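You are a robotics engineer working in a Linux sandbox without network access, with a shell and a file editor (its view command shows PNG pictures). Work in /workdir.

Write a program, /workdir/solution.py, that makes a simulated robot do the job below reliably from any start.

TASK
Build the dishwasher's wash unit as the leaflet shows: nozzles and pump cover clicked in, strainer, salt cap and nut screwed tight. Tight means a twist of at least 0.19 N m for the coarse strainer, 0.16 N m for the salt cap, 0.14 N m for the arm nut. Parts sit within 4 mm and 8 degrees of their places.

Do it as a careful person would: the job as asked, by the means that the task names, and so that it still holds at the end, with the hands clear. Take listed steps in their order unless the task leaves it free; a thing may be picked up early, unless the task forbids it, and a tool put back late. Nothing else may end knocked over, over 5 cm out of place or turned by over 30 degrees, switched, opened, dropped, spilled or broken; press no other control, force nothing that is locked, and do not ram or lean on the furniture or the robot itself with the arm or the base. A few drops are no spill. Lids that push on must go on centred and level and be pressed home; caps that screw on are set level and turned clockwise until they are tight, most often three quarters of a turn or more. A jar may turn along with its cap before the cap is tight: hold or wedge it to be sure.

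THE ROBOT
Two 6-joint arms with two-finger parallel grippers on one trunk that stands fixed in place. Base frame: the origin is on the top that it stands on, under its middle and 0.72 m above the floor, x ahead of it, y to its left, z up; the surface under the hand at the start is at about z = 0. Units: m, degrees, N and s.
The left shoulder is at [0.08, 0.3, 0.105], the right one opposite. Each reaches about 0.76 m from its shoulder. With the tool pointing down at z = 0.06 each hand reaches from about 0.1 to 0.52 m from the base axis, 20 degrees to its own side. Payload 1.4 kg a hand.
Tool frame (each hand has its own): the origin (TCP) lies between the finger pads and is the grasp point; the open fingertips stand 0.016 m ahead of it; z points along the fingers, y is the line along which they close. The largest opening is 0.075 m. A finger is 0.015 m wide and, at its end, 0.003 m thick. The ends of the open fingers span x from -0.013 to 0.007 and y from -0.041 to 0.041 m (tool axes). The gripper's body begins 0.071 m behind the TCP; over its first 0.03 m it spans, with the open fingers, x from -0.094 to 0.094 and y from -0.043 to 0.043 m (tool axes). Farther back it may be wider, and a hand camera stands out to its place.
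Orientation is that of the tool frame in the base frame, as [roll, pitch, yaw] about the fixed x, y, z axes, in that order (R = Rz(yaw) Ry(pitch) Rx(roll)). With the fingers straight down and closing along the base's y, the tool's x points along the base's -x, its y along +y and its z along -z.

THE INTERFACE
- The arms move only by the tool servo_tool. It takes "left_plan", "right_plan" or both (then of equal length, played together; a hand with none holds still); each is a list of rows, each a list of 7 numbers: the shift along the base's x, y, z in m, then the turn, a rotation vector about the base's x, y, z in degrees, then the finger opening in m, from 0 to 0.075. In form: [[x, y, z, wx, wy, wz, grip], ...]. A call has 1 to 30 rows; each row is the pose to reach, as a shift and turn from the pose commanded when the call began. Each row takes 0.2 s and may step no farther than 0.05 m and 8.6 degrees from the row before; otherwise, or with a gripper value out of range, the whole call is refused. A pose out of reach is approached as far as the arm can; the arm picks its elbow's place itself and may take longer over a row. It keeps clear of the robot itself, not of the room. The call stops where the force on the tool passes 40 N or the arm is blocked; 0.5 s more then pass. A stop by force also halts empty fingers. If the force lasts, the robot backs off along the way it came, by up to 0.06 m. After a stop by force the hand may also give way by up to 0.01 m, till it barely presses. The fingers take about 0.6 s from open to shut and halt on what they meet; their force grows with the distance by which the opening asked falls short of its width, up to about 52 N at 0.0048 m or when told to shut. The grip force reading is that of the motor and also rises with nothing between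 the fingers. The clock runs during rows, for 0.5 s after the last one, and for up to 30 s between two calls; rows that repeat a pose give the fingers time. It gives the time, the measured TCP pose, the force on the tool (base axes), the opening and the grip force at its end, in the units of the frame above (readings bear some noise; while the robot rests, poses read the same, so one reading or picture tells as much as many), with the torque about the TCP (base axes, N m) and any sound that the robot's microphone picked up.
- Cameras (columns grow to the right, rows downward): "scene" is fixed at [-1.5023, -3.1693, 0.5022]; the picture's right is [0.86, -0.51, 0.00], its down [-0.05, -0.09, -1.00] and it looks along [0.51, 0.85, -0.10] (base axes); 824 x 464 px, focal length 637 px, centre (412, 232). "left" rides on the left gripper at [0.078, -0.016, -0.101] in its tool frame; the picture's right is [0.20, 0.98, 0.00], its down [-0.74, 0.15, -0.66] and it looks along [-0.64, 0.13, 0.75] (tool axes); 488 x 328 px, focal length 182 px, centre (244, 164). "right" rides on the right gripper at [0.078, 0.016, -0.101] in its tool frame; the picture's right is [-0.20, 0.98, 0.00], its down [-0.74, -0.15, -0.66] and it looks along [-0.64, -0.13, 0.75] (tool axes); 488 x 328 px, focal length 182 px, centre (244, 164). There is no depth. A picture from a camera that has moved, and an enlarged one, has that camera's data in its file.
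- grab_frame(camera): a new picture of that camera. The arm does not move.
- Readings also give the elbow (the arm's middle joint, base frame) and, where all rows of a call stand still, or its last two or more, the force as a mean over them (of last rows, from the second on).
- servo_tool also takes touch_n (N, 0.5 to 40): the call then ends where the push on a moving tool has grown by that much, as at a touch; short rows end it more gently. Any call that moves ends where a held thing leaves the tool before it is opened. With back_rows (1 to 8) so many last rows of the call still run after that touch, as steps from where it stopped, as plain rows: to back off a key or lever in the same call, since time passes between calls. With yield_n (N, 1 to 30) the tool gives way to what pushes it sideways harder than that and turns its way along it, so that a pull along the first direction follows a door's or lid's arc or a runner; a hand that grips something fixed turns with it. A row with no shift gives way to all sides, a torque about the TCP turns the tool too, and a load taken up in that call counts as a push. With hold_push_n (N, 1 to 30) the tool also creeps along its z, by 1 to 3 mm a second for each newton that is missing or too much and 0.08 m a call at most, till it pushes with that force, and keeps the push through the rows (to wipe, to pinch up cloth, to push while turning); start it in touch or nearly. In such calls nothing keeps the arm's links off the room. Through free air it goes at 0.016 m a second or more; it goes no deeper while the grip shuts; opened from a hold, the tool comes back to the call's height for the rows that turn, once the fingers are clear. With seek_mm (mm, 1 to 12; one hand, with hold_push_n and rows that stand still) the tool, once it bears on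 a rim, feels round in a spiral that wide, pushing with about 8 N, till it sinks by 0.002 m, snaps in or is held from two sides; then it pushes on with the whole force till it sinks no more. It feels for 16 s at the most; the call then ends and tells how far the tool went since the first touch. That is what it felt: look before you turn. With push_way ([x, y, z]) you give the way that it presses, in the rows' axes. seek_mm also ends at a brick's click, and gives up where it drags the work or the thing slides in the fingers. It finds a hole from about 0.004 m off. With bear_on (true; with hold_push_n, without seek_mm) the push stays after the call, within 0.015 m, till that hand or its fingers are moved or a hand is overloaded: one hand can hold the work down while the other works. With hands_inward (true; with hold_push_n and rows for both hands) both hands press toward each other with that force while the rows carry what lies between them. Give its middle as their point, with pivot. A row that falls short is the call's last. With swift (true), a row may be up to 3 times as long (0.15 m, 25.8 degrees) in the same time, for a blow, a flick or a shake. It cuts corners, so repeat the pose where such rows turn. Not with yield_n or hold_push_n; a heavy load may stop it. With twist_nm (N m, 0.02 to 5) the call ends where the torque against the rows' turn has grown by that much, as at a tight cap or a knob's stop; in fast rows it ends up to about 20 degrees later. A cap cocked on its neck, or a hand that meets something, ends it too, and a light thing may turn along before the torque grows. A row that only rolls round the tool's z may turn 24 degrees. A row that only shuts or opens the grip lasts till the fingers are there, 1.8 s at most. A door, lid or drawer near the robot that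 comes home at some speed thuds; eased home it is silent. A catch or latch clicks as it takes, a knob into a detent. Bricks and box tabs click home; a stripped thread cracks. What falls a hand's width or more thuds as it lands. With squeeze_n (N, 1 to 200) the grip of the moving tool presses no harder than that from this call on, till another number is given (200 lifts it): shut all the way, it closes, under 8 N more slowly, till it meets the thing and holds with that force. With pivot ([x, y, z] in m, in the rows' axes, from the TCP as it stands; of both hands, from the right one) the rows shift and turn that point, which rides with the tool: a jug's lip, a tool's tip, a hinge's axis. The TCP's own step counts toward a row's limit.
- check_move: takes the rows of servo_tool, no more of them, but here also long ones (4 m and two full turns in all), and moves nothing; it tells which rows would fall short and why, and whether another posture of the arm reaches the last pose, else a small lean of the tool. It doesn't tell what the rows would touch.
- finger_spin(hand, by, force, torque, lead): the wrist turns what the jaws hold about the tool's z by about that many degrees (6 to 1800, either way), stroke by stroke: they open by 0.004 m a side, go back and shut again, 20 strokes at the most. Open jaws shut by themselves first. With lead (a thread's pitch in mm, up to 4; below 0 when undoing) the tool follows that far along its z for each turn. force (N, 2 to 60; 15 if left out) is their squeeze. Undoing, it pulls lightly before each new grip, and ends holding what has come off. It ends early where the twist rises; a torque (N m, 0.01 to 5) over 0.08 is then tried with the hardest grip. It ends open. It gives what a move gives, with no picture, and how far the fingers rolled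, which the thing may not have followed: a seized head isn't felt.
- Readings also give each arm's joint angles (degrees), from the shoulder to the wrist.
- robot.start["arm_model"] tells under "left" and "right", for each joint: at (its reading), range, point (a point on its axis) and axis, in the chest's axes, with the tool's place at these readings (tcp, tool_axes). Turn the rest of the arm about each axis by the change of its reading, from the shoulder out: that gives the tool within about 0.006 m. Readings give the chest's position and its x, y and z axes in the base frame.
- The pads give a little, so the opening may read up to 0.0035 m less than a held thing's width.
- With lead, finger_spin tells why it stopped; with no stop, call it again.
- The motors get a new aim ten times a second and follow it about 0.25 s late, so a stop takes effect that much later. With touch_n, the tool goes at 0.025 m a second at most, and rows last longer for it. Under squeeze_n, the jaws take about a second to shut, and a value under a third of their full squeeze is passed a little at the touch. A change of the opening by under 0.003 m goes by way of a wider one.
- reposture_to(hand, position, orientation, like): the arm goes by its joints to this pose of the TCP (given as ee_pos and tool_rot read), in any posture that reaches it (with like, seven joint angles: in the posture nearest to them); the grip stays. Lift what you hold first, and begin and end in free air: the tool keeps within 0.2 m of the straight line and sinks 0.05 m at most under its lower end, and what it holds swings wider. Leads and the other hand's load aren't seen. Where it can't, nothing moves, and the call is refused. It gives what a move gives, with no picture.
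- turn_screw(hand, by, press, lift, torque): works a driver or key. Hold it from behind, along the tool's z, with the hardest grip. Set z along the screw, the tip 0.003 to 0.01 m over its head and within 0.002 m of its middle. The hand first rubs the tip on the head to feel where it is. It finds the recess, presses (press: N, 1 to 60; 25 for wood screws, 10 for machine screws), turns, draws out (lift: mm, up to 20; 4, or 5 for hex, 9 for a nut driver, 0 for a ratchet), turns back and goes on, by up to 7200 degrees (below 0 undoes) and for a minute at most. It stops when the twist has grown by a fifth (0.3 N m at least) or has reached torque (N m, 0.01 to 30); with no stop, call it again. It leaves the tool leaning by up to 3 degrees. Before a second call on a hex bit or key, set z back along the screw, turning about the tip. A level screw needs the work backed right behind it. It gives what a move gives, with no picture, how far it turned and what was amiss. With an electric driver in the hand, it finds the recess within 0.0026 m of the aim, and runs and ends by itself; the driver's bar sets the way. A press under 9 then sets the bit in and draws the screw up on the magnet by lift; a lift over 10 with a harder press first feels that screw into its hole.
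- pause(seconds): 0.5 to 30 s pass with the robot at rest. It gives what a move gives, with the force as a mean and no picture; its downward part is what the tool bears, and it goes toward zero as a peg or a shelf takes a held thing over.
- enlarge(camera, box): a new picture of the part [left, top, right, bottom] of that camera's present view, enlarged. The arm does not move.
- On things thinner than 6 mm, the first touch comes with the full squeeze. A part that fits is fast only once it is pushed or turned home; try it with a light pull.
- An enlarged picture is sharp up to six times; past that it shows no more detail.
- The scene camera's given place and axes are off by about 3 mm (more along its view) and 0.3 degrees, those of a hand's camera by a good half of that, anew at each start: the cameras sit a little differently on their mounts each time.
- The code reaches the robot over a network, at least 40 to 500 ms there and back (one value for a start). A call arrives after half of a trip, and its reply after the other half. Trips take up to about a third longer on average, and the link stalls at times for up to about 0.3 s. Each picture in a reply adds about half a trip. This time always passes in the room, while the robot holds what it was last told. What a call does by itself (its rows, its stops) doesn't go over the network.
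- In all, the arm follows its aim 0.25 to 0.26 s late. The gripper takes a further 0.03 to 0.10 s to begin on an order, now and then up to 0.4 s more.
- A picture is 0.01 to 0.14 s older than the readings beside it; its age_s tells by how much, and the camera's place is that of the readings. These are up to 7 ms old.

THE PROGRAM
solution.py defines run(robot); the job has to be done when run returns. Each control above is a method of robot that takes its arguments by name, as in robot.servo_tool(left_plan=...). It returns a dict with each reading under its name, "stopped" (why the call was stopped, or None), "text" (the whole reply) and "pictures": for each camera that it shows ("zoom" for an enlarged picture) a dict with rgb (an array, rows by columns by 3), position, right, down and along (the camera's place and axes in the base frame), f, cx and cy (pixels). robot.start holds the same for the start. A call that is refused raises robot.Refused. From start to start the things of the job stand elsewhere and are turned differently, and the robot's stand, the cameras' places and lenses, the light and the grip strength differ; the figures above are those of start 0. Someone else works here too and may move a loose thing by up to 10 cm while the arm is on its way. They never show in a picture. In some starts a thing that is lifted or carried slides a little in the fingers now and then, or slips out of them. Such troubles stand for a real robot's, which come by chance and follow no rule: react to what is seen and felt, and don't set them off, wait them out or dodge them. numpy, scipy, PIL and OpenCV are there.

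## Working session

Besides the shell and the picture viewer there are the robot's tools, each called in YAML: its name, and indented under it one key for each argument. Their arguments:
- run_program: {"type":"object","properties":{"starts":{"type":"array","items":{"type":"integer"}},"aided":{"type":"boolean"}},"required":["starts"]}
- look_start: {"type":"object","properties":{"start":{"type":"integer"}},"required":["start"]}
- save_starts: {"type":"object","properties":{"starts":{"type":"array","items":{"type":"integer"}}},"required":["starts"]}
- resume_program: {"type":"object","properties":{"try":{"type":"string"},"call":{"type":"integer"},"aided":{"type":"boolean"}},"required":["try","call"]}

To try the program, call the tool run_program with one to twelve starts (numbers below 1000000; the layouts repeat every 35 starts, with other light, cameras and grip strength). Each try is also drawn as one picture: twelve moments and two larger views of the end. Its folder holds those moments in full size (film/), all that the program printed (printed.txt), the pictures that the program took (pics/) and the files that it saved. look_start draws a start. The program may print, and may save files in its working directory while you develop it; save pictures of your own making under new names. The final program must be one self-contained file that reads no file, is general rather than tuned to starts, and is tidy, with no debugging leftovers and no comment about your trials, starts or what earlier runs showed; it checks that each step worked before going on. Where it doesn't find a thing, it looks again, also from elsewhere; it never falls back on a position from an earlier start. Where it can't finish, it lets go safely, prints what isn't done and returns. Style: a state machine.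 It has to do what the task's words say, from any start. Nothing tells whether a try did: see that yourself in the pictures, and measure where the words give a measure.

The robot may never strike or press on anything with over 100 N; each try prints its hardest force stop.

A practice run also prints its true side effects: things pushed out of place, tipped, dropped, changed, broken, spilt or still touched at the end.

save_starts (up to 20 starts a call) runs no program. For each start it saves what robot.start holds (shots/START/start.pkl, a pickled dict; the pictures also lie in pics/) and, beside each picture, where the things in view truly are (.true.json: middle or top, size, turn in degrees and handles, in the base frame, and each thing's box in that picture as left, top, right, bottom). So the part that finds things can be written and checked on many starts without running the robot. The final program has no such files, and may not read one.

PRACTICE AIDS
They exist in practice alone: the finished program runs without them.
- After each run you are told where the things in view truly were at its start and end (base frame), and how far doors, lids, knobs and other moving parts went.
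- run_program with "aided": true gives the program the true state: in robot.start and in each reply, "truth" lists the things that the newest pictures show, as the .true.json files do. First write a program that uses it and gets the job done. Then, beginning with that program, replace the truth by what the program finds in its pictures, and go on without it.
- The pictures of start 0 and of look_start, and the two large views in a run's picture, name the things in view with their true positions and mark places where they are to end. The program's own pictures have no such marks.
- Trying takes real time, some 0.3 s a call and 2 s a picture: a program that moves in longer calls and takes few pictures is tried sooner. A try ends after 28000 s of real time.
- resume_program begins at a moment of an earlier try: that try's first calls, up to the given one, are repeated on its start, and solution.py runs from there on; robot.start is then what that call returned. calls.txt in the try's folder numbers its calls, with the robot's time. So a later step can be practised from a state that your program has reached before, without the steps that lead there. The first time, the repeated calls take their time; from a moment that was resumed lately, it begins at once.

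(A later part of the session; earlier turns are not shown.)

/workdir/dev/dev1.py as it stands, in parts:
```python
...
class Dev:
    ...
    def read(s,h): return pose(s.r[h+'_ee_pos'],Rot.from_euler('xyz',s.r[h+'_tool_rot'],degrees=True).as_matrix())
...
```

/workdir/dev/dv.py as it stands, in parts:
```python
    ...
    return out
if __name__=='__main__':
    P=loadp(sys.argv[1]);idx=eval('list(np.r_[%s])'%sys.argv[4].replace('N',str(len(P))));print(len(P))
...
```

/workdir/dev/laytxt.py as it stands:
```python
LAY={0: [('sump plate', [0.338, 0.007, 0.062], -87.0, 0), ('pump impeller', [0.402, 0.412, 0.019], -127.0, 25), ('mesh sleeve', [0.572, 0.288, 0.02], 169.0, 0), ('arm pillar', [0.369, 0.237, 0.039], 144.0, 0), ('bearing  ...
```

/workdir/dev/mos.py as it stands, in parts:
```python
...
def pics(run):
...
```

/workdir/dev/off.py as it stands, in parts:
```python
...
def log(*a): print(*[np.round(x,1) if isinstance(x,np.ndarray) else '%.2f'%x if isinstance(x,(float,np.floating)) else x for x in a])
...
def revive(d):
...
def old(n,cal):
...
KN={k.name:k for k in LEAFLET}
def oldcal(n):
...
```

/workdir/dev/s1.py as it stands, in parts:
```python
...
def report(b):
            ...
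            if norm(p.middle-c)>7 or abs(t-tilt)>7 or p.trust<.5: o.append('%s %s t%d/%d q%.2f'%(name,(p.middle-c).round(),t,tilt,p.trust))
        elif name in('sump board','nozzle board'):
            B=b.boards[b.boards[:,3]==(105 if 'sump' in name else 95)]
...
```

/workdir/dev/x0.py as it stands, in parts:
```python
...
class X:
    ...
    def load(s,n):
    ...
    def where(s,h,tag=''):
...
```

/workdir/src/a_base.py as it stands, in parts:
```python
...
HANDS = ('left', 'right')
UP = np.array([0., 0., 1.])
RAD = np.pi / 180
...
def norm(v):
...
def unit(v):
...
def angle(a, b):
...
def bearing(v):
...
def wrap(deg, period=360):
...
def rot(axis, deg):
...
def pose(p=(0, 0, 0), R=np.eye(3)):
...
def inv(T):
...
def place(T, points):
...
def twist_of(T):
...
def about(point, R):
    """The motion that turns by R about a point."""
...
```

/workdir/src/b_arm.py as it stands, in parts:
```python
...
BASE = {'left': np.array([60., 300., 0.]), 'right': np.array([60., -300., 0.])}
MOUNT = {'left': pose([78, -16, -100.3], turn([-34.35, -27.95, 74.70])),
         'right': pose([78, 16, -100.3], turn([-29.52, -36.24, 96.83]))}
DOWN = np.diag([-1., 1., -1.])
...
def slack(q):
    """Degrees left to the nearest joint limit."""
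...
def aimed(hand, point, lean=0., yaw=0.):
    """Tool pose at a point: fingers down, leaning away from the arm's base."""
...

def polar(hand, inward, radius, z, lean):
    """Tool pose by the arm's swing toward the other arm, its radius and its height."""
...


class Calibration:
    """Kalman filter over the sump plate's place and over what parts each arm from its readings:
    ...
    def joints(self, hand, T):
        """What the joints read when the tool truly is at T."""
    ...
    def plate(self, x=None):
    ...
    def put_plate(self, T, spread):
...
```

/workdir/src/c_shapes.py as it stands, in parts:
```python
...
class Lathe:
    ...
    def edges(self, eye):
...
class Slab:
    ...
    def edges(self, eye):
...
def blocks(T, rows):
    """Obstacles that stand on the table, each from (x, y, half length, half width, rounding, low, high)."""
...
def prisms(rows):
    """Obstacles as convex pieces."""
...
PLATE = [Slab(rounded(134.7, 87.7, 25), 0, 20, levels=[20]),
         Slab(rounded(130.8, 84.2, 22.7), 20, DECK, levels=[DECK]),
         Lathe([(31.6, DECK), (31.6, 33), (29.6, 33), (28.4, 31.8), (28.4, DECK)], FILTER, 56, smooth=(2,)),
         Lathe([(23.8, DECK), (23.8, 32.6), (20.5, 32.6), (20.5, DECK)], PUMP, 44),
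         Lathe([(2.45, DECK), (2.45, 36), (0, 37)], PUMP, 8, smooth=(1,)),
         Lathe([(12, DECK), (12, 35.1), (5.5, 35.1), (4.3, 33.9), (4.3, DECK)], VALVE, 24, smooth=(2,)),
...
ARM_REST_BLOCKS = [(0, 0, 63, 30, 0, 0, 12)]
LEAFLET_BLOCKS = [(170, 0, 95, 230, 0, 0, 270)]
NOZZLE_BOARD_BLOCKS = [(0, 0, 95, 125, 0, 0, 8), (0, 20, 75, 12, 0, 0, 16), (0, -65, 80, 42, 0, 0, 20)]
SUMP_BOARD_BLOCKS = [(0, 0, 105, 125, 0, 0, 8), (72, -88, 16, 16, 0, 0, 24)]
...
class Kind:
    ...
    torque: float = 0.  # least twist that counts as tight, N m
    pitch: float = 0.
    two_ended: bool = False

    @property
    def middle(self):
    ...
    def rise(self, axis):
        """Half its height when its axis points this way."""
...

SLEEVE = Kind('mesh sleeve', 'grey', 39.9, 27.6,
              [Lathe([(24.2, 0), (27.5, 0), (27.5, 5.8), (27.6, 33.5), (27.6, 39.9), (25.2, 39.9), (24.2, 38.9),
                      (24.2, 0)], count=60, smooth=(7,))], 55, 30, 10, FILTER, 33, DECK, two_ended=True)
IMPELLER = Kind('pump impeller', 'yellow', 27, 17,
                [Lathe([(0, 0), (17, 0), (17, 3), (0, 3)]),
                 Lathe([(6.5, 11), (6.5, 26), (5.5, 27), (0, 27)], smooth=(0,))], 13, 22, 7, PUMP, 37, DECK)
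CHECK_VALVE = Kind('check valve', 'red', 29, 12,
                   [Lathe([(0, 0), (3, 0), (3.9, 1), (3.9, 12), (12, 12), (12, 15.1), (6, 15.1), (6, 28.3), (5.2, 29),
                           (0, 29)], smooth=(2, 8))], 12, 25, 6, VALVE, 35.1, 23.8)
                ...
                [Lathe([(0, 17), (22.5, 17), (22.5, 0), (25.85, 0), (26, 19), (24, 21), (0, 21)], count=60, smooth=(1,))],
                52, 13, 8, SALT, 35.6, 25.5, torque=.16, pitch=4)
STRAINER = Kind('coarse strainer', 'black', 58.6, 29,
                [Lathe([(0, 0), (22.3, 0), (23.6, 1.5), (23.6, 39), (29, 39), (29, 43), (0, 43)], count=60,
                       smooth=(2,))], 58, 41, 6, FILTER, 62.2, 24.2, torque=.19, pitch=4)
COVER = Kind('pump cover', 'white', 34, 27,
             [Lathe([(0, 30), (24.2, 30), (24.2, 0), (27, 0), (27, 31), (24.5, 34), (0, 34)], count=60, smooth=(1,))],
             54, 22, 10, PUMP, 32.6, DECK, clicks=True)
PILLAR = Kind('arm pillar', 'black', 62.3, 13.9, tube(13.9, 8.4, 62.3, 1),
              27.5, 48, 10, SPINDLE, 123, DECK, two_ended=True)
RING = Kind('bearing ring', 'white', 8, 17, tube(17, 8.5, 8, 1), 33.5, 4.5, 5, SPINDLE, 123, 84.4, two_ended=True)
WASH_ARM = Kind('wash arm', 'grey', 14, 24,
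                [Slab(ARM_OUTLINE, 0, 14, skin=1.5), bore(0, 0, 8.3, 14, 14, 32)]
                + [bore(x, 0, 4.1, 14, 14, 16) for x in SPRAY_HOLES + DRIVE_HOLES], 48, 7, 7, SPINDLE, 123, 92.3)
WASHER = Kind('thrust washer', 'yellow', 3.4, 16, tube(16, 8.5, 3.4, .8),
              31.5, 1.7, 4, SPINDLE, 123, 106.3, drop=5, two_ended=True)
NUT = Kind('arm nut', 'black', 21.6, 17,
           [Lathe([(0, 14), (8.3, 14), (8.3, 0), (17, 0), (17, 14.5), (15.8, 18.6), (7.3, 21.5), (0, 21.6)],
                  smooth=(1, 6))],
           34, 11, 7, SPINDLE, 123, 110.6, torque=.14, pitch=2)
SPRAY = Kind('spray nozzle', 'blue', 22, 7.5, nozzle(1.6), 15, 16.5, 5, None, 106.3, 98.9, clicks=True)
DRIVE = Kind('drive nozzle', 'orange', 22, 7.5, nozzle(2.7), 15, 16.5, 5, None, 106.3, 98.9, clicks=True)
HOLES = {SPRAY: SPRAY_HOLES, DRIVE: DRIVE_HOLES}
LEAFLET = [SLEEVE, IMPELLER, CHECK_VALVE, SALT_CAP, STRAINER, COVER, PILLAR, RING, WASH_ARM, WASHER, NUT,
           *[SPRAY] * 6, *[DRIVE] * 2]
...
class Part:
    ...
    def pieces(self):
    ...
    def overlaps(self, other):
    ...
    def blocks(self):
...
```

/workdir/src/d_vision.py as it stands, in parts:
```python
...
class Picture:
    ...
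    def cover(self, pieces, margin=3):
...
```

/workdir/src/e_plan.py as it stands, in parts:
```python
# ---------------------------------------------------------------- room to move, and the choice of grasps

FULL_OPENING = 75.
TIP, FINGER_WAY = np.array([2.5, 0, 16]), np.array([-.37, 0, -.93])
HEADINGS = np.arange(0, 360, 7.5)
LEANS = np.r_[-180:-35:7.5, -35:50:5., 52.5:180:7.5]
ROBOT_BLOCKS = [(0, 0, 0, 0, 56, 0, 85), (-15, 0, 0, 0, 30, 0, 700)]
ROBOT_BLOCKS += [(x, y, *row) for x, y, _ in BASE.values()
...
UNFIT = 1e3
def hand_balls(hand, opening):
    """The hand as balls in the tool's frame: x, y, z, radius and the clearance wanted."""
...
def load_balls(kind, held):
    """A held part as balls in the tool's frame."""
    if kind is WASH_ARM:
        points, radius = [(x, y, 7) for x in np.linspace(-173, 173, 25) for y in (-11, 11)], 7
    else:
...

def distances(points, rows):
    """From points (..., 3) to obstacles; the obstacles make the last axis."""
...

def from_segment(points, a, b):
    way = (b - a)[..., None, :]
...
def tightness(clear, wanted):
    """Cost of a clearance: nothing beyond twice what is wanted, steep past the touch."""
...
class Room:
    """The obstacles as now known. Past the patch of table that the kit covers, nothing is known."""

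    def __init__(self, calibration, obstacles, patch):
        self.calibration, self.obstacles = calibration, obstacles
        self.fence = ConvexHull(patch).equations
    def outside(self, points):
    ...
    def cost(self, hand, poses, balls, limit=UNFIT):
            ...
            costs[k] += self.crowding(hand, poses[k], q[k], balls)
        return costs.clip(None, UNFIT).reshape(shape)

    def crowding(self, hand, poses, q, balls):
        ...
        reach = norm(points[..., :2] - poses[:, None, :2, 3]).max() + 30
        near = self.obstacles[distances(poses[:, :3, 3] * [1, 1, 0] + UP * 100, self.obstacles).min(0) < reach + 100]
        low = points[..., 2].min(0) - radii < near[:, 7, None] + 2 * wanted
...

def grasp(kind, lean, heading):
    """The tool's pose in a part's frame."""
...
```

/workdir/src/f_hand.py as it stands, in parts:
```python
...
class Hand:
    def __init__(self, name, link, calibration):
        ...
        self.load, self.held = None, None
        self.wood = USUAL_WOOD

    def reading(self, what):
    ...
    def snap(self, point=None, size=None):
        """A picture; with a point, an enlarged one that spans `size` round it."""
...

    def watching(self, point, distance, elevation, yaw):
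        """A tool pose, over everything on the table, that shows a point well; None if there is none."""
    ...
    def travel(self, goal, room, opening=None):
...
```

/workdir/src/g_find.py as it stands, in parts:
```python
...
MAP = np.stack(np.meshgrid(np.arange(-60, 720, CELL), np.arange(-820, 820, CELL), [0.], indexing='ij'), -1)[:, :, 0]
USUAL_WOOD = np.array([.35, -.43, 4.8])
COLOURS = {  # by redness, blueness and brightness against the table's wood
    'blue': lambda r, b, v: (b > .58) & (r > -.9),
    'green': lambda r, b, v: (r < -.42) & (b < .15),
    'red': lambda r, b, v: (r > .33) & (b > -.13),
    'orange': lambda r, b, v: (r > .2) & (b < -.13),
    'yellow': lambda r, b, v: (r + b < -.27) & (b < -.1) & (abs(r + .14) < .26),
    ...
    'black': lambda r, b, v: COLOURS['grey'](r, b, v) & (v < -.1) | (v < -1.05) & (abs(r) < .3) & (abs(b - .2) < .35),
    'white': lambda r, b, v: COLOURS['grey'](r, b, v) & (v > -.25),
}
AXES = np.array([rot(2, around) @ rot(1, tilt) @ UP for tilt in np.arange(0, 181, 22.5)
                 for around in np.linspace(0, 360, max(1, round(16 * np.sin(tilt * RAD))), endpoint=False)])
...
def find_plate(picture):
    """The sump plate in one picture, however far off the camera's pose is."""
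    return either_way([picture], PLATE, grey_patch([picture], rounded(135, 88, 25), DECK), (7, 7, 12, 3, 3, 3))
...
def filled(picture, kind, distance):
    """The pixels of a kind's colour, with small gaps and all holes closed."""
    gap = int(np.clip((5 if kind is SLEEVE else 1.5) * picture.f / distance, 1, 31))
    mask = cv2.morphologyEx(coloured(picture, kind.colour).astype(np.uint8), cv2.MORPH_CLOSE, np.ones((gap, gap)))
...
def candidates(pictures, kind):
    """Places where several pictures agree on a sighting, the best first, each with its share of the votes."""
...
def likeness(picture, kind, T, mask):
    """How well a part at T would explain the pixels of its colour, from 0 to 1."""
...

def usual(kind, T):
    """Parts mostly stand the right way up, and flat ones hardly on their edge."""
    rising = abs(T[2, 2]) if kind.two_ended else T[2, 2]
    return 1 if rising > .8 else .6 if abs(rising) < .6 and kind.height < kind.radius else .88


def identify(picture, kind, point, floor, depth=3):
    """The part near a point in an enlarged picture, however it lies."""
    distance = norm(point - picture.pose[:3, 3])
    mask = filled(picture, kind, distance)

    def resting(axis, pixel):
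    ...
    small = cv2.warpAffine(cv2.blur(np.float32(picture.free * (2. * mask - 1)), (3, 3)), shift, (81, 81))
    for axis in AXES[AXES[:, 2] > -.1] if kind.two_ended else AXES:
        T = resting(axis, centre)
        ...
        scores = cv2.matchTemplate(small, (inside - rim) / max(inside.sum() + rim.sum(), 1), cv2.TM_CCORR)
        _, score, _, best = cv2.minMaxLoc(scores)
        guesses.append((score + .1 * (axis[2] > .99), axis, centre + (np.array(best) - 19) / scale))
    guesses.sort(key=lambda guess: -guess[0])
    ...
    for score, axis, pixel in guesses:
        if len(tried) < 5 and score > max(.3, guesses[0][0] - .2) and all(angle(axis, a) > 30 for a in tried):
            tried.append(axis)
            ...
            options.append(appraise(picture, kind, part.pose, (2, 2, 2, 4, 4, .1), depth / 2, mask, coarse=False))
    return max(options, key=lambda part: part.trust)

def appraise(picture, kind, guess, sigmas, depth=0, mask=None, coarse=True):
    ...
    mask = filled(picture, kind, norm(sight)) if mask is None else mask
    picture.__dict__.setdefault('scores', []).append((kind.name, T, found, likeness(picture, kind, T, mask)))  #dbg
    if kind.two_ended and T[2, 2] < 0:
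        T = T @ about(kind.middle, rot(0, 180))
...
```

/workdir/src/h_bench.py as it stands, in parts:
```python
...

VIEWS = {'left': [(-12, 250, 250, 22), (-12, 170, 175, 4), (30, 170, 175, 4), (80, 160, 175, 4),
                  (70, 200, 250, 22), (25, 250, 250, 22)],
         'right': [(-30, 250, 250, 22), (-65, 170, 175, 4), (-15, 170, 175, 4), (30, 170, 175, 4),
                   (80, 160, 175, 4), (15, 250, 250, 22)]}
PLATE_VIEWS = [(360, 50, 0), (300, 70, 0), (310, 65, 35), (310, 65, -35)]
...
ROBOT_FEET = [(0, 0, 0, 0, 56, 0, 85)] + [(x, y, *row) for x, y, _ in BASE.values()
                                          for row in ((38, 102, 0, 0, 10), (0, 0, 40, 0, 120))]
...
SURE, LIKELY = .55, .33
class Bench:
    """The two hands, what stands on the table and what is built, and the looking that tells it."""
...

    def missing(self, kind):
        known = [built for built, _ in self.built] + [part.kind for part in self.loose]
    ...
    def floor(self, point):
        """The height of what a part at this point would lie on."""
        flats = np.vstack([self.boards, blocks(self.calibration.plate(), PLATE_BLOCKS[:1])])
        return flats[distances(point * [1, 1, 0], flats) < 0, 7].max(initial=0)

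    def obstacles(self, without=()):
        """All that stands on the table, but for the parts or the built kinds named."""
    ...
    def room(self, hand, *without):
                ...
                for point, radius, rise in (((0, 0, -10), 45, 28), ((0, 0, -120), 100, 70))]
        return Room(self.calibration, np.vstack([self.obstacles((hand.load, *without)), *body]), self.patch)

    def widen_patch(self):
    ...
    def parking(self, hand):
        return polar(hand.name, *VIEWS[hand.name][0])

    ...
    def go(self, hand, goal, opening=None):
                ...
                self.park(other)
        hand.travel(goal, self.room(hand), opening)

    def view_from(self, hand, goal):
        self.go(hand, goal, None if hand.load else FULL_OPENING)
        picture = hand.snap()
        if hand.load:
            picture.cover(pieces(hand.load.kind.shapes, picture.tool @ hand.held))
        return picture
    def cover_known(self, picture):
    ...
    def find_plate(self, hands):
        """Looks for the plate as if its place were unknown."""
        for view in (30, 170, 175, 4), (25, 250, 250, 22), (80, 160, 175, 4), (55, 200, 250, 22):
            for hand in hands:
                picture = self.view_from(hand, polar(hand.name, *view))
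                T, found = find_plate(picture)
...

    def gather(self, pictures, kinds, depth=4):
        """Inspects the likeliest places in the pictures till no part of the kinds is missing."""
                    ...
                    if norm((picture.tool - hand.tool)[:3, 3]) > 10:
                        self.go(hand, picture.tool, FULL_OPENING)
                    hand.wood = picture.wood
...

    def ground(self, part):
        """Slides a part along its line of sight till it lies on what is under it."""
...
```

View /workdir/pics/a.png

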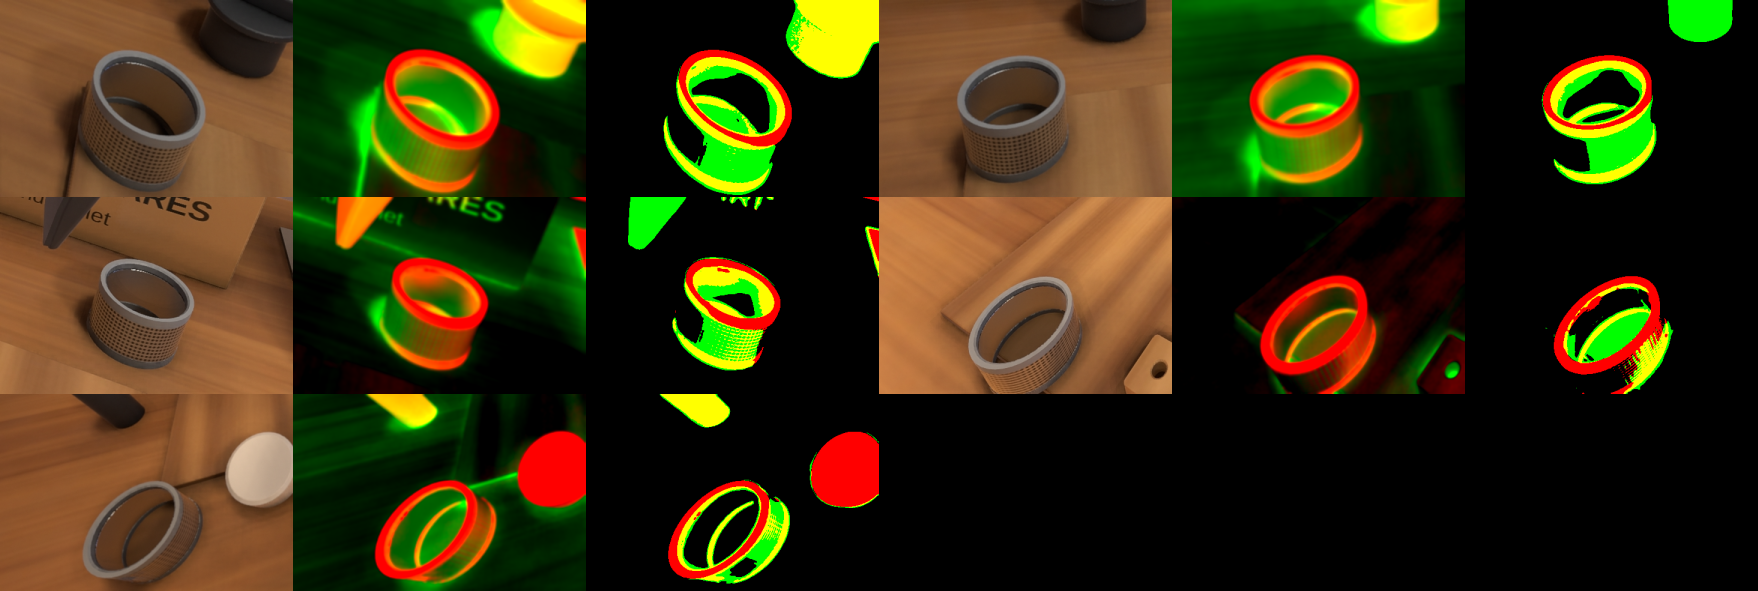

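```bash
cd /workdir && python - <<'E'
s=open('src/g_find.py').read()
s=s.replace("""    'white': lambda r, b, v: COLOURS['grey'](r, b, v) & (v > -.25),
}""","""    'jet': lambda r, b, v: COLOURS['black'](r, b, v) & (v < -.35),
    'white': lambda r, b, v: COLOURS['grey'](r, b, v) & (v > -.15),
    'mesh': lambda r, b, v: COLOURS['grey'](r, b, v) & (v < .3) | (b - r > .13) & (abs(b) < .4) & (abs(v + .7) < .5),
}
LOOKALIKES = [(IMPELLER, WASHER), (SLEEVE, STRAINER, PILLAR, NUT), (COVER, RING), (CHECK_VALVE, DRIVE)]""")
a=s.index('def usual');b=s.index('def identify')
s=s[:a]+'''def usual(kind, T):
    """How readily a part would rest this way: upright, tipped on an edge, on its side or on its head."""
    tilt, slender = angle(T[:3, 2], UP), kind.height > 2.6 * kind.radius
    if tilt < 33:
        return 1 if tilt < 8 else .75 if slender else .95
    if slender:
        return .93 if 65 < tilt < 115 or tilt > 170 else .75
    return .55 if kind.height < kind.radius else .75


'''+s[b:]
s=s.replace("""        _, score, _, best = cv2.minMaxLoc(scores)
        guesses.append((score + .1 * (axis[2] > .99), axis,""","""        _, score, _, best = cv2.minMaxLoc(scores - astray)
        guesses.append((score + .5 * usual(kind, T) + .1 * (axis[2] > .99), axis,""")
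s=s.replace("""    for axis in AXES[AXES""","""    astray = np.float32(.1 * ((np.indices((39, 39)) - 19.) ** 2).sum(0) * (kind.size / 24 / 25) ** 2)
    for axis in AXES[AXES""")
s=s.replace("score > max(.3, guesses[0][0] - .2)","score > max(.7, guesses[0][0] - .22)")
s=s.replace("    return max(options, key=lambda part: part.trust)","    return max(options, key=lambda part: part.trust * len(picture.edges(kind.shapes, part.pose)[0]) ** .15)")
s=s.replace("""    picture.__dict__.setdefault('scores', []).append((kind.name, T, found, likeness(picture, kind, T, mask)))  #dbg\n""","")
s=s.replace("(5 if kind is SLEEVE else 1.5)","(4 if kind is SLEEVE else 1.5)")
open('src/g_find.py','w').write(s)
s=open('src/c_shapes.py').read()
s=s.replace("'mesh sleeve', 'grey'","'mesh sleeve', 'mesh'").replace("'arm pillar', 'black'","'arm pillar', 'jet'")
open('src/c_shapes.py','w').write(s)

s=open('src/h_bench.py').read()
a=s.index('    def gather');b=s.index('    def ground')
s=s[:a]+'''    def vacant(self, part):
        """Whether a part could be there, with the leaflet and the other parts where they are."""
        return (distances(part.middle, self.backdrop) > 10).all() and not any(map(part.overlaps, self.loose))

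    def visits(self, pictures, kind, doubtful):
        """The likeliest places for the missing parts of a kind, each with a picture not yet used for it."""
        options = []
        for point, votes in candidates(pictures, kind):
            guess = Part(kind, pose(point - kind.middle))
            trusts = [part.trust for asked, part in doubtful if asked.kind is kind and asked.overlaps(guess)]
            if self.vacant(guess):
                picture = self.best_views(pictures, point)[len(trusts) % len(pictures)]
                options.append((votes * np.prod([min(1.5 * trust, .7) for trust in trusts]), picture, guess))
        return [option[1:] for option in sorted(options, key=lambda option: -option[0])[:self.missing(kind)]]

    def gather(self, pictures, kinds, depth=4, rounds=6):
        """Inspects the likeliest places in the pictures till no part of the kinds is missing."""
        doubtful = []
        for _ in range(rounds):
            for picture in pictures if any(map(self.missing, kinds)) else ():
                self.cover_known(picture)
            visits = [visit for kind in filter(self.missing, kinds) for visit in self.visits(pictures, kind, doubtful)]
            for picture, guess in sorted(visits, key=lambda visit: -pictures.index(visit[0])):
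                if self.missing(guess.kind) and self.vacant(guess):
                    hand = self.hands[HANDS.index(picture.hand)]
                    self.go(hand, picture.tool, FULL_OPENING)
                    hand.wood = picture.wood
                    alike = next((group for group in LOOKALIKES if guess.kind in group), [guess.kind])
                    part = self.inspect(hand, guess.middle, list(filter(self.missing, alike)), depth)
                    log('inspect', guess.kind.name, guess.middle, part.kind.name, part.trust, part.middle, angle(part.pose[:3, 2], UP))  #dbg
                    if part.trust > SURE and self.vacant(part):
                        self.loose.append(part)
                    else:
                        doubtful.append((guess, part))
        for _, part in sorted(doubtful, key=lambda entry: -entry[1].trust):
            if part.trust > LIKELY and self.missing(part.kind) and self.vacant(part):
                self.loose.append(part)

'''+s[b:]
s=s.replace('''        hand.travel(goal, self.room(hand), opening)

    def view''','''        moved = twist_of(inv(hand.tool) @ goal)
        if norm(moved[:3]) > 3 or norm(moved[3:]) > 1 or opening not in (None, hand.jaws):
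            hand.travel(goal, self.room(hand), opening)

    def view''')
s=s.replace("self.go(hand, picture.tool, FULL_OPENING)","self.go(hand, picture.aim, FULL_OPENING)")
s=s.replace('''        picture = hand.snap()
        if hand.load''','''        picture = hand.snap()
        picture.aim = goal
        if hand.load''')
s=s.replace("""VIEWS = {'left': [(-12, 250, 250, 22), (-12, 170, 175, 4), (30, 170, 175, 4), (80, 160, 175, 4),
                  (70, 200, 250, 22), (25, 250, 250, 22)],
         'right': [(-30, 250, 250, 22), (-65, 170, 175, 4), (-15, 170, 175, 4), (30, 170, 175, 4),
                   (80, 160, 175, 4), (15, 250, 250, 22)]}""","""LOW, HIGH = (170, 175), (245, 245)  # radius and height of the hand for a view; the first view is its parking place
VIEWS = {'left': [(-12, *HIGH), (-12, *LOW), (30, *LOW), (80, *LOW), (70, 200, 245), (25, *HIGH)],
         'right': [(-30, *HIGH), (-65, *LOW), (-15, *LOW), (30, *LOW), (80, *LOW), (15, *HIGH)]}""")
s=s.replace("polar(hand.name, *VIEWS[hand.name][0])","hand.lookout(*VIEWS[hand.name][0])").replace("polar(hand.name, *view)","hand.lookout(*view)")
s=s.replace("for view in (30, 170, 175, 4), (25, 250, 250, 22), (80, 160, 175, 4), (55, 200, 250, 22):","for view in (30, *LOW), (25, *HIGH), (80, *LOW), (55, 200, 245):")
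open('src/h_bench.py','w').write(s)

s=open('src/b_arm.py').read()
a=s.index('def polar');b=s.index('class Calibration')
s=s[:a]+s[b:]
open('src/b_arm.py','w').write(s)
s=open('src/f_hand.py').read()
s=s.replace('''    def watching(''','''    def lookout(self, inward, radius, z):
        """The steepest tool pose at a place given by the arm's swing toward the other arm, radius and height."""
        point = BASE[self.name] + rot(2, -inward if self.name == 'left' else inward) @ [radius, 0, z]
        poses = aimed(self.name, point, np.arange(4, 60, 2.))
        return poses[np.argmax(slack(self.calibration.joints(self.name, poses)) > 4)]

    def watching(''')
open('src/f_hand.py','w').write(s)
E
cat > dev/t.py <<'E'
exec(open('dev/off.py').read());import time
cv2.setNumThreads(1)
t0=time.time()
if sys.argv[1]=='0':
  for run in('033_start1','033_start14','033_start32'):
    P=pickle.load(open(f'runs/{run}/pics.pkl','rb'));o=[]
    for d in P:
      if 'asked' in d:
        a=max(d['asked'],key=lambda a:a[3]);k=KN[a[0]]
        if a[3]<.62 or k in(SLEEVE,PILLAR,IMPELLER):
          p=revive(d);r=max([identify(p,kk,a[1],6,10) for kk in next((g for g in LOOKALIKES if k in g),[k])],key=lambda r:r.trust)
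          o.append('%d %s %.2f t%d -> %s %.2f t%d'%(d['call'],k.name[-6:],a[3],angle(a[2][:3,2],UP),r.kind.name[-6:],r.trust,angle(r.pose[:3,2],UP)))
    print(run,' | '.join(o))
else:
 for n in range(35):
    cal=oldcal(n);ps=old(n,cal);tr={t[0]:t for t in LAY[n]};o=[]
    t=tr['wash arm'];A=pose([t[1][0]*1e3,t[1][1]*1e3,12],rot(2,t[2]))
    for p in ps: p.cover(pieces(PLATE,cal.plate())+pieces(WASH_ARM.shapes,A)+prisms(blocks(np.eye(4),ROBOT_FEET)))
    for k in (SLEEVE,PILLAR,COVER,RING):
        C=[c for c in candidates(ps,k) if distances(c[0],blocks(pose(A[:3,3]*[1,1,0]),LEAFLET_BLOCKS))>10];T=[np.array(t[1])*1e3 for t in LAY[n] if t[0]==k.name]
        same=[np.array(t[1])*1e3 for t in LAY[n] if t[0] in KN and any(KN[t[0]] in g and k in g for g in LOOKALIKES)]
        hit=[any(norm(p-c)<k.size/2+8 for c in T) for p,_ in C];oth=[any(norm(p-c)<35 for c in same) for p,_ in C]
        miss=[c.round() for c in T if not any(norm(p-c)<k.size/2+8 for p,_ in C)]
        last=max([i for i,h in enumerate(hit) if h][:len(T)],default=0);bad=sum(not x for x in oth[:last])
        if miss or bad or (any(hit) and C[last][1]<.2): o.append('%s bad%d %.2f%s'%(k.name.split()[1] if 'noz' not in k.name else k.name[:5],bad,C[last][1] if C else 0,' MISS%s'%miss if miss else ''))
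    if o: print('%2d'%n,' | '.join(o),flush=True)
print(time.time()-t0)
E
export OMP_NUM_THREADS=1 OPENBLAS_NUM_THREADS=1; python dev/t.py 0 > /tmp/o0 2>&1 & python dev/t.py 1 > /tmp/o1 2>&1; wait; cat /tmp/o0 /tmp/o1 | cut -c1-900
```

```text
033_start1 40 sleeve 0.26 t7 -> sleeve 0.26 t8 | 43 pillar 0.20 t54 -> pillar 0.08 t89 | 46 pillar 0.48 t68 -> pillar 0.68 t69 | 48 peller 0.62 t179 -> peller 0.53 t0 | 49  valve 0.57 t2 ->  valve 0.57 t2 | 53 nozzle 0.45 t20 -> nozzle 0.46 t107 | 63 sleeve 0.25 t51 -> sleeve 0.70 t0 | 65 pillar 0.26 t52 -> sleeve 0.70 t0 | 69 nozzle 0.37 t152 -> nozzle 0.34 t113 | 72 sleeve 0.00 t0 -> pillar 0.68 t69 | 74 pillar 0.59 t68 -> pillar 0.62 t68 | 77 nozzle 0.39 t15 -> nozzle 0.37 t81 | 79 sleeve 0.19 t75 -> sleeve 0.15 t17 | 81 nozzle 0.42 t90 -> nozzle 0.44 t90 | 84 sleeve 0.60 t0 -> sleeve 0.69 t0 | 85 nozzle 0.45 t106 -> nozzle 0.48 t106
033_start14 46 sleeve 0.79 t0 -> sleeve 0.74 t0 | 48 pillar 0.84 t0 -> pillar 0.76 t0 | 67 peller 0.70 t0 -> peller 0.70 t0
033_start32 50 sleeve 0.28 t8 -> sleeve 0.00 t0 | 52 rm nut 0.26 t65 -> sleeve 0.78 t0 | 65 peller 0.70 t0 -> peller 0.70 t0 | 77 sleeve 0.72 t0 -> sleeve 0.77 t0 | 79 pillar 0.39 t48 -> sleeve 0.34 t40 | 82 pillar 0.35 t57 -> pillar 0.63 t89 | 85 pillar 0.41 t64 -> rm nut 0.38 t16 | 86 pillar 0.41 t48 -> sleeve 0.33 t40
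55.60161113739014
 0 ring bad1 0.30
 2 ring bad2 0.29
 3 sleeve bad2 0.50 | cover bad1 0.43
 4 cover bad2 0.42
 7 ring bad2 0.38
 8 ring bad1 0.51
 9 sleeve bad2 0.23
10 sleeve bad1 0.33
14 cover bad1 0.38
19 pillar bad1 0.44
23 sleeve bad1 0.36
24 pillar bad0 0.53 MISS[array([451.,  40.,  14.])]
32 pillar bad0 0.46 MISS[array([522., 101.,  14.])]
34 ring bad1 0.42
33.14387273788452
```

```bash
cd /workdir && python - <<'E'
s=open('src/e_plan.py').read()
a=s.index('def distances');b=s.index('def from_segment')
s=s[:a]+'''def sideways(points, rows):
    """From points (..., 3) to the obstacles' outlines, below zero inside; the obstacles make the last axis."""
    points, rows = points[..., None].astype(np.float32), rows.astype(np.float32).T
    x, y, c, s = points[..., 0, :] - rows[0], points[..., 1, :] - rows[1], np.cos(rows[2] * RAD), np.sin(rows[2] * RAD)
    u, v = abs(c * x + s * y) - rows[3], abs(c * y - s * x) - rows[4]
    return np.hypot(u.clip(0), v.clip(0)) + np.maximum(u, v).clip(None, 0) - rows[5]


def distances(points, rows):
    side, z = sideways(points, rows), points[..., 2:]
    height = np.float32(np.maximum(z - rows[:, 7], np.where(rows[:, 6] > 30, rows[:, 6], -99) - z))
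    return np.hypot(side.clip(0), height.clip(0)) + np.maximum(side, height).clip(None, 0)


'''+s[b:]
s=s.replace("for x in np.linspace(-173, 173, 25) for y in (-11, 11)], 7","for x in np.linspace(-173, 173, 25) for y in (-11, 11) if abs(x) > 40], 7")
s=s.replace('''    def __init__(self, calibration, obstacles, patch):
        self.calibration, self.obstacles = calibration, obstacles''','''    def __init__(self, calibration, obstacles, patch, setbacks=()):
        self.calibration, self.obstacles, self.setbacks = calibration, obstacles, setbacks''')
s=s.replace('''        return costs.clip(None, UNFIT).reshape(shape)
''','''        for T in self.setbacks:
            costs += 5 * np.exp(-(norm(poses[:, :3, 3] - T[:3, 3]) / 50) ** 2
                                - ((poses - T)[:, :3, :3] ** 2).sum((1, 2)) / .2)
        return costs.clip(None, UNFIT).reshape(shape)
''')
s=s.replace("near = self.obstacles[distances(poses[:, :3, 3] * [1, 1, 0] + UP * 100, self.obstacles).min(0) < reach + 100]","near = self.obstacles[sideways(poses[:, :3, 3], self.obstacles).min(0) < reach + 30]")
s=s[:s.index('def grasp')].rstrip()+'\n\n\n'
s=s.replace("""TIP, FINGER_WAY = np.array([2.5, 0, 16]), np.array([-.37, 0, -.93])
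HEADINGS = np.arange(0, 360, 7.5)
LEANS = np.r_[-180:-35:7.5, -35:50:5., 52.5:180:7.5]
""","").replace("room to move, and the choice of grasps","room to move")
open('src/e_plan.py','w').write(s)

s=open('src/c_shapes.py').read()
s=s.replace("    pitch: float = 0.\n","    pitch: float = 0.\n    turns: float = 0.   # from the start of its thread till it is tight\n    low_grip: float = None  # height of a grasp from its foot's side\n")
s=s.replace("torque=.16, pitch=4)","torque=.16, pitch=4, turns=1.1, low_grip=8)").replace("torque=.19, pitch=4)","torque=.19, pitch=4, turns=.9)").replace("torque=.14, pitch=2)","torque=.14, pitch=2, turns=6.1, low_grip=7)")
s=s.replace("DECK, clicks=True)","DECK, clicks=True, low_grip=12)").replace("98.9, clicks=True)","98.9, clicks=True, low_grip=12)")
open('src/c_shapes.py','w').write(s)

s=open('src/h_bench.py').read()
s=s.replace("flats[distances(point * [1, 1, 0], flats) < 0, 7]","flats[sideways(point, flats) < 0, 7]")
s=s.replace("(distances(part.middle, self.backdrop) > 10).all()","(sideways(part.middle, self.backdrop) > 10).all()")
s=s.replace("        return Room(self.calibration, np.vstack([self.obstacles((hand.load, *without)), *body]), self.patch)","        obstacles = np.vstack([self.obstacles((hand.load, *without)), *body])\n        return Room(self.calibration, obstacles, self.patch, hand.setbacks)")
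open('src/h_bench.py','w').write(s)
s=open('src/f_hand.py').read()
s=s.replace("        self.wood = USUAL_WOOD\n","        self.wood, self.strain = USUAL_WOOD, np.zeros(6)\n        self.setbacks = []  # tool poses at which something went wrong\n")
open('src/f_hand.py','w').write(s)
E
cat > src/i_grasps.py <<'E'
# ---------------------------------------------------------------- the choice of grasps

TIP, FINGER_WAY = np.array([2.5, 0, 16]), np.array([-.37, 0, -.93])
STEP = 7.5
HEADINGS = np.arange(0, 360, STEP)
LEANS = np.r_[-180:-60:STEP, -60:60:5., 60:180:STEP]
HOVER, OVER_MOUTH = 30., 12.
REGRASP, TURNING, HOPELESS = 4., 2.5, 60.  # costs


@dataclass
class Plan:
    cost: float
    part: Part
    hand: Hand
    grip: np.ndarray
    hole: float = 0.
    rest: np.ndarray = None  # where it is put down to be grasped anew, if it cannot go to its seat at once


def grips(kind, leans=LEANS):
    """Tool poses in a part's frame, by their lean from its axis; it may be grasped from any heading with each."""
    R = rot(1, -leans) @ DOWN
    heights = np.interp(abs(leans), [60, 120], [kind.grip_at, kind.low_grip or kind.grip_at])
    depths = kind.depth * np.interp(abs(leans), [20, 50], [1, .6])
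    return pose(heights[:, None] * UP - (R @ (TIP + depths[:, None] * FINGER_WAY)[..., None])[..., 0], R)


def arm_grips(offsets):
    return np.concatenate([pose([x, 0, 0]) @ grips(WASH_ARM, LEANS[abs(LEANS) < 50]) for x in offsets])


def spun(T, headings=HEADINGS):
    return T @ pose(R=rot(2, headings))


def flipped(kind, T):
    return T @ about(kind.middle, rot(0, 180))


def sides(kind, T):
    """The poses that a part at T might as well be said to have."""
    if kind is WASH_ARM:
        return spun(T, np.array([0, 180]))
    ends = [T, flipped(kind, T)] if kind.two_ended and abs(T[2, 2]) < .6 else [T]
    return np.concatenate([spun(end, HEADINGS + bearing(end[2, :2])) for end in ends])


def hovering(T):
    """The pose from which the open hand slides down to T."""
    y = T[..., :3, 1]
    return pose(HOVER * unit(UP - y * y[..., 2:])) @ T


def longest_run(good):
    """The first and last of the longest unbroken range of HEADINGS that are good."""
    count = np.arange(2 * len(good))
    runs = (count - np.maximum.accumulate(np.where(np.tile(good, 2), -1, count))).clip(None, len(good))
    return STEP * (runs.argmax() - runs.max() + 1), STEP * runs.argmax()


def stroke_range(costs):
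    return longest_run(costs < costs.min() + 2)


class Planner:
    def __init__(self, bench):
        self.bench = bench

    def working(self, hand, room, kind, poses, above, elevation, balls=None):
        """Cost of the open hand at poses and above them, where its camera should look down steeply enough."""
        balls = hand_balls(hand.name, kind.gape) if balls is None else balls
        costs, steep = np.full(poses.shape[:-2], UNFIT), poses[..., 2, 2] < -.45
        costs[steep] = room.cost(hand.name, poses[steep], balls)
        fair = costs < HOPELESS
        sight = place(above[fair], MOUNT[hand.name][:3, 3]) - place(poses[fair], TIP)
        costs[fair] += room.cost(hand.name, above[fair], balls) + (
            (angle(sight, UP) + elevation - 90).clip(0) / 12) ** 2
        return costs

    def picking(self, hand, part, T, options):
        """Tool poses and their costs for a part at T, by grip and side."""
        poses = sides(part.kind, T) @ options[:, None]
        return poses, self.working(hand, self.bench.room(hand, part), part.kind, poses, hovering(poses), 30)

    def seating(self, hand, part, seat, options, headings=HEADINGS):
        """Cost of bringing a part home, by grip and heading."""
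        kind, room = part.kind, self.bench.room(hand, part)
        placed = spun(pose(UP * kind.drop) @ seat, headings)
        poses = placed @ options[:, None]
        above = pose(UP * (kind.mouth + OVER_MOUTH - kind.home - kind.drop)) @ poses
        costs = self.working(hand, room, kind, poses, above, 35)
        costs += ((angle(options[:, :3, 2], -UP) / 45) ** 2)[:, None]
        if kind is WASH_ARM:
            yaws = bearing(placed[:, :3, 0]) - bearing(self.bench.calibration.plate()[:, 0])
            costs += self.arm_crowding(yaws) + abs(wrap(yaws, 180)) / 90 + (abs(options[:, 0, 3]) > 40)[:, None] * 2
        return costs

    def arm_crowding(self, yaws):
        """Cost of the wash arm on the spindle at these yaws, by its nearness to the robot."""
        balls = load_balls(WASH_ARM, pose(UP * WASH_ARM.home))
        points = place(spun(self.bench.calibration.plate(), yaws), balls[:, :3])
        return tightness(distances(points, blocks(np.eye(4), ROBOT_BLOCKS)).min((1, 2)) - balls[0, 3], 10)

    def seat_table(self, part, hole, options):
        """Least cost of seating a part, by hand and grip."""
        costs = np.array([self.seating(hand, part, self.bench.seat(part.kind, hole), options)
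                          for hand in self.bench.hands])
        if part.kind.torque:
            return np.apply_along_axis(lambda row: row.min() + 90 / (20 + np.ptp(stroke_range(row))), 2, costs)
        return costs.min(2)

    def rest_table(self, part, T, options):
        return np.array([self.picking(hand, part, T, options)[1].min(1) for hand in self.bench.hands])

    def spots(self, part, hands, count):
        """Free and level places that these hands reach well."""
        grid, rows = MAP[::4, ::4].reshape(-1, 3), self.bench.obstacles((part,))
        apart, flat = sideways(grid, rows) - part.kind.size / 2, rows[:, 7] < 10
        clear = apart[:, ~flat].min(1)
        level = ((apart[:, flat] > 10) | (apart[:, flat] < -10 - part.kind.size)).all(1)
        radii = np.array([norm(grid - BASE[hand.name]) for hand in hands])
        costs = (((radii - 320).clip(0) / 100) ** 2 + ((240 - radii).clip(0) / 50) ** 2).sum(0)
        costs += 3 * (1 - clear / 90).clip(0) ** 2
        costs[~level | (clear < 15) | (self.bench.room(hands[0]).outside(grid) > -50)] = UNFIT
        chosen = []
        while len(chosen) < count and costs.min() < UNFIT:
            spot = grid[costs.argmin()]
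            chosen.append(spot + UP * self.bench.floor(spot))
            costs[norm(grid - spot) < 60] = UNFIT
        return chosen

    def plan(self, kind):
        """The cheapest start toward the next seat for a part of this kind."""
        hands = self.bench.hands
        options = arm_grips((0, 67, -67)) if kind is WASH_ARM else grips(kind)
        tables = [(self.rest_table(part, part.pose, options), part) for part in self.bench.loose if part.kind is kind]
        here, part = min(tables, key=lambda entry: entry[0].min())
        tables = [(self.seat_table(part, hole, options), hole) for hole in self.bench.free_holes(kind)]
        seat, hole = min(tables, key=lambda entry: min((here + entry[0]).min(), entry[0].min() + REGRASP + 2))
        first, last = (hands[table.min(1).argmin()] for table in (here, seat))
        rests, tables, onward, via = [], [], seat, seat[None]
        for extra in self.rests(part, first, last) if kind is not WASH_ARM else ():
            if (here + onward).min() < here.min() + seat.min() + REGRASP * (1 + bool(rests)) + 1 + 2 * bool(rests):
                break
            rests += extra
            tables += [self.rest_table(part, T, options) for T in extra]
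            for _ in range(3 * bool(rests)):
                via = np.array([seat] + [table + (table + onward).min() + REGRASP for table in tables])
                onward = via.min(0)
        way, hand, grip = np.unravel_index((here + via).argmin(), via.shape)
        return Plan((here + via).min(), part, hands[hand], options[grip], hole, rests[way - 1] if way else None)

    def rests(self, part, first, last):
        """Poses to put a part down in: first upright between the hands, then near the first one and lying too."""
        yield [pose(spot) for spot in self.spots(part, [first, last], 4)]
        spots, kind = self.spots(part, [first], 2), part.kind
        lying = [pose(spot + UP * kind.rise(R[:, 2]), R) @ pose(-kind.middle) for spot in spots
                 for R in rot(2, bearing(spot - BASE[first.name]) + np.arange(0, 360, 45)) @ rot(1, 100)]
        yield [pose(spot) for spot in spots + self.spots(part, [last], 2)] + lying

    def free_yaws(self):
        """The yaws to which the wash arm can be spun without meeting the robot."""
        yaws = self.bench.arm_yaw + np.arange(-180, 181, STEP)
        costs, middle = self.arm_crowding(yaws), len(yaws) // 2
        free = costs < max(.5, costs[middle] + .01)
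        return yaws[middle - free[middle::-1].cumprod().sum() + 1:middle + free[middle:].cumprod().sum()]

    def better_yaw(self, plan):
        """A yaw of the wash arm that brings its free holes much nearer to a nozzle's hand, or None."""
        kind, bench = plan.part.kind, self.bench
        options, yaws = grips(kind, np.arange(-10, 41, 12.5)), self.free_yaws()
        room, balls = bench.room(plan.hand, WASH_ARM, *HOLES), hand_balls(plan.hand.name, kind.gape)
        holes = pose([(hole, 0, kind.mouth + OVER_MOUTH) for hole in bench.free_holes(kind)])
        poses = spun((spun(bench.calibration.plate(), yaws)[:, None] @ holes)[:, :, None], HEADINGS[::4])
        poses = poses[:, :, None] @ options[:, None]
        costs = room.cost(plan.hand.name, poses, balls) * 2 + (angle(poses[..., :3, 2], -UP) / 30) ** 2
        costs = costs.min((2, 3)).clip(None, REGRASP + 3)
        best = (costs.mean(1) + abs(yaws - bench.arm_yaw) / 180).argmin()
        now = abs(yaws - bench.arm_yaw).argmin()
        return yaws[best] if costs[best].min() + TURNING < costs[now].min() else None

    def turning(self, yaw):
        """The hand and tool poses that spin the wash arm toward a yaw, as far as one grasp can."""
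        bench, choices = self.bench, []
        yaws = np.linspace(bench.arm_yaw, yaw, int(abs(yaw - bench.arm_yaw) / STEP) + 2)
        options = arm_grips((0, 67, -67, 105, -105, 143, -143))
        options = np.concatenate(spun(pose(UP * (WASH_ARM.home + 2)), np.array([0, 180]))[:, None] @ options)
        poses = spun(bench.calibration.plate(), yaws) @ options[:, None]
        for hand in bench.hands:
            costs = self.working(hand, bench.room(hand, WASH_ARM, *HOLES), WASH_ARM, poses, hovering(poses), 30)
            totals = np.maximum.accumulate(costs, 1) + abs(yaws - yaw) / 20 + TURNING * (yaws != yaw)
            totals = totals[:, 1:] + ((angle(options[:, :3, 2], -UP) / 45) ** 2)[:, None]
            grip, end = np.unravel_index(totals.argmin(), totals.shape)
            choices.append((totals.min(), hand, poses[grip, :end + 2]))
        return min(choices, key=lambda choice: choice[0])

    def screwing(self, part):
        """The hand, grip and range of headings for the longest strokes on a part that sits on its thread."""
        options, choices = grips(part.kind, LEANS[abs(LEANS) < 50]), []
        for hand in self.bench.hands:
            poses = spun(pose(part.pose[:3, 3])) @ options[:, None]
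            low = pose(UP * (part.kind.home - part.pose[2, 3])) @ poses
            costs = self.working(hand, self.bench.room(hand, part), part.kind, low, pose(UP * 5) @ poses, 0)
            for grip, row in zip(options, costs):
                last, first = stroke_range(row)
                spare = max(0, first - last - 165) / 2
                cost = row.min() + 400 / (5 + min(first - last, 165)) + (angle(grip[:3, 2], -UP) / 25) ** 2
                choices.append((cost, hand, grip, first - spare, last + spare))
        return min(choices, key=lambda choice: choice[0])


E
python - <<'E'
s=open('/workdir/src/h_bench.py').read()
s=s.replace('''    def missing(self''','''    def free_holes(self, kind):
        return [hole for hole in HOLES.get(kind, [0]) if (kind, hole) not in self.built]

    def missing(self''')
open('/workdir/src/h_bench.py','w').write(s)
E
python - <<'E'
exec(open('/workdir/dev/off.py').read())
for n in(1,32):
    S=pickle.load(open(f'/workdir/runs/033_start{n}/state_0.pkl','rb'))
    for name,T,q,e in S[3]:
        if angle(T[:3,2],UP)>8:
            t=min([t for t in LAY[n] if t[0] in KN],key=lambda t:norm(np.array(t[1])*1e3-T[:3,3]));print(name,t[2:],bearing(T[:3,2]).round(),angle(T[:3,2],UP).round())
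E
```

```text
pump impeller (45.0, 0) -15.0 179.0
arm pillar (-84.0, 69) -178.0 69.0
spray nozzle (89.0, 90) -5.0 106.0
drive nozzle (-167.0, 90) 103.0 90.0
spray nozzle (-36.0, 90) -125.0 91.0
arm nut (0.0, 16) 94.0 16.0
arm pillar (-90.0, 0) 133.0 49.0
```

```bash
cd /workdir && cat > dev/sim.py <<'E'
exec(open('/workdir/dev/off.py').read());import time
cv2.setNumThreads(1)
class Fake: start={}
def bench_of(n):
    b=Bench(Fake);tr={t[0]:t for t in LAY[n]};P=lambda t:pose([t[1][0]*1e3,t[1][1]*1e3,0],rot(2,t[2]))
    b.calibration.put_plate(P(tr['sump plate']),(1,1,1));A=P(tr['wash arm'])
    NB=P(tr['nozzle board']) if 'nozzle board' in tr else P(tr['bearing ring'])@pose([45,-20,0])
    B=[blocks(A,ARM_REST_BLOCKS),blocks(NB,NOZZLE_BOARD_BLOCKS)]+([blocks(P(tr['sump board']),SUMP_BOARD_BLOCKS)] if 'sump board' in tr else [])
    b.boards=np.vstack(B);b.backdrop=blocks(pose(A[:3,3]),LEAFLET_BLOCKS)
    for name,c,yaw,tilt in LAY[n]:
        if name in KN:
            k=KN[name];c=np.array(c)*1e3;a=yaw-90
            if 2<tilt<40:
                d=rot(2,HEADINGS)@[20,0,0];f=np.array([b.floor(c+x) for x in d]);a=bearing(-(d*f[:,None]).sum(0))
            T=pose(c,rot(2,a)@rot(1,tilt) if k is not WASH_ARM else rot(2,yaw))@pose(-k.middle);p=Part(k,T,1,c+UP*300)
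            if k is not WASH_ARM and not 2<tilt<80: b.ground(p)
            b.loose.append(p)
    b.widen_patch();return b
def lean(g): return angle(g[:3,2],-UP)*np.sign(g[0,2])
def play(n,verbose=False):
    b=bench_of(n);pl=Planner(b);o=[];t0=time.time()
    for k in LEAFLET:
        if not any(p.kind is k for p in b.loose): continue
        s=k.name.split()[1][:4] if k not in HOLES else k.name[:2];txt=''
        for it in range(6):
            p=pl.plan(k)
            if k in HOLES and 'turn' not in txt and p.cost>4:
                y=pl.better_yaw(p)
                if y is not None:
                    txt+=' turn%+d'%(y-b.arm_yaw)
                    for _ in range(4):
                        c,h,poses=pl.turning(y);b.arm_yaw+=sum(wrap(np.diff(bearing(poses[:,:3,1]))));txt+='(%s%.0f)'%(h.name[0],c)
                        if abs(y-b.arm_yaw)<2: break
                    continue
            txt+=' %s%+.0f:%.0f'%(p.hand.name[0].upper(),lean(p.grip),p.cost)
            if p.rest is None: break
            p.part.pose=p.rest
            if p.rest[2,2]<.5: p.part.pose=pose(p.part.middle*[1,1,0]+UP*(k.radius+b.floor(p.part.middle)),rot(2,bearing(p.rest[:3,2]))@rot(1,90))@pose(-k.middle)
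        if k is WASH_ARM: b.arm_yaw=HEADINGS[pl.seating(p.hand,p.part,b.seat(k),p.grip[None])[0].argmin()];txt+=' y%d'%wrap(b.arm_yaw,180)
        if k.torque:
            p.part.pose=pose(UP*k.pitch*k.turns)@b.seat(k);c,h,g,f,l=pl.screwing(p.part)
            if c>5.5: txt+=' s%s%+.0f/%.0f:%.0f'%(h.name[0],lean(g),f-l,c)
        b.loose.remove(p.part);b.built.append((k,p.hole))
        if verbose or it or p.cost>7 or ' s' in txt: o.append(s+txt)
    if abs(wrap(b.arm_yaw,180))>3:
        Y=pl.free_yaws();y=Y[(abs(wrap(Y,180))+abs(Y-b.arm_yaw)/100).argmin()];c,h,poses=pl.turning(y);o.append('align%+d>%d(%s%.0f)'%(y-b.arm_yaw,wrap(y,180),h.name[0],c))
    print('%2d %3.0fs'%(n,time.time()-t0),' | '.join(o),flush=True)
if __name__=='__main__':
    for n in eval(sys.argv[1]): play(n,len(sys.argv)>2)
E
export OMP_NUM_THREADS=1 OPENBLAS_NUM_THREADS=1; timeout 500 python dev/sim.py [11] v > /tmp/o0 2>&1 & timeout 500 python dev/sim.py [1] v > /tmp/o1 2>&1; wait; cat /tmp/o0 /tmp/o1 | tail -30
```

```text
11  58s slee L+15:0 | impe L-5:1 | valv L+25:0 | cap L+25:1 | stra L+20:1 | cove L+15:0 | pill L+30:1 | ring R+20:0 | arm L+45:83 y0 | wash R-10:1 | nut R-15:4 | sp R+10:1 | sp R+10:1 | sp R+35:2 | sp R-20:1 | sp R+10:1 | sp R-20:1 | dr R+5:1 | dr L-25:3
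 1  65s slee L+40:2 | impe R-30:2 | valv L+20:0 | cap R+0:1 | stra L+45:3 | cove L+35:2 | pill L+40:1 | ring R+15:0 | arm L+45:34 y0 | wash R+5:1 | nut R+35:2 | sp R+15:1 | sp R+35:2 | sp R+10:1 | sp R+5:1 | sp R+105:13 L-45:4 | sp R+40:3 | dr R+15:1
```

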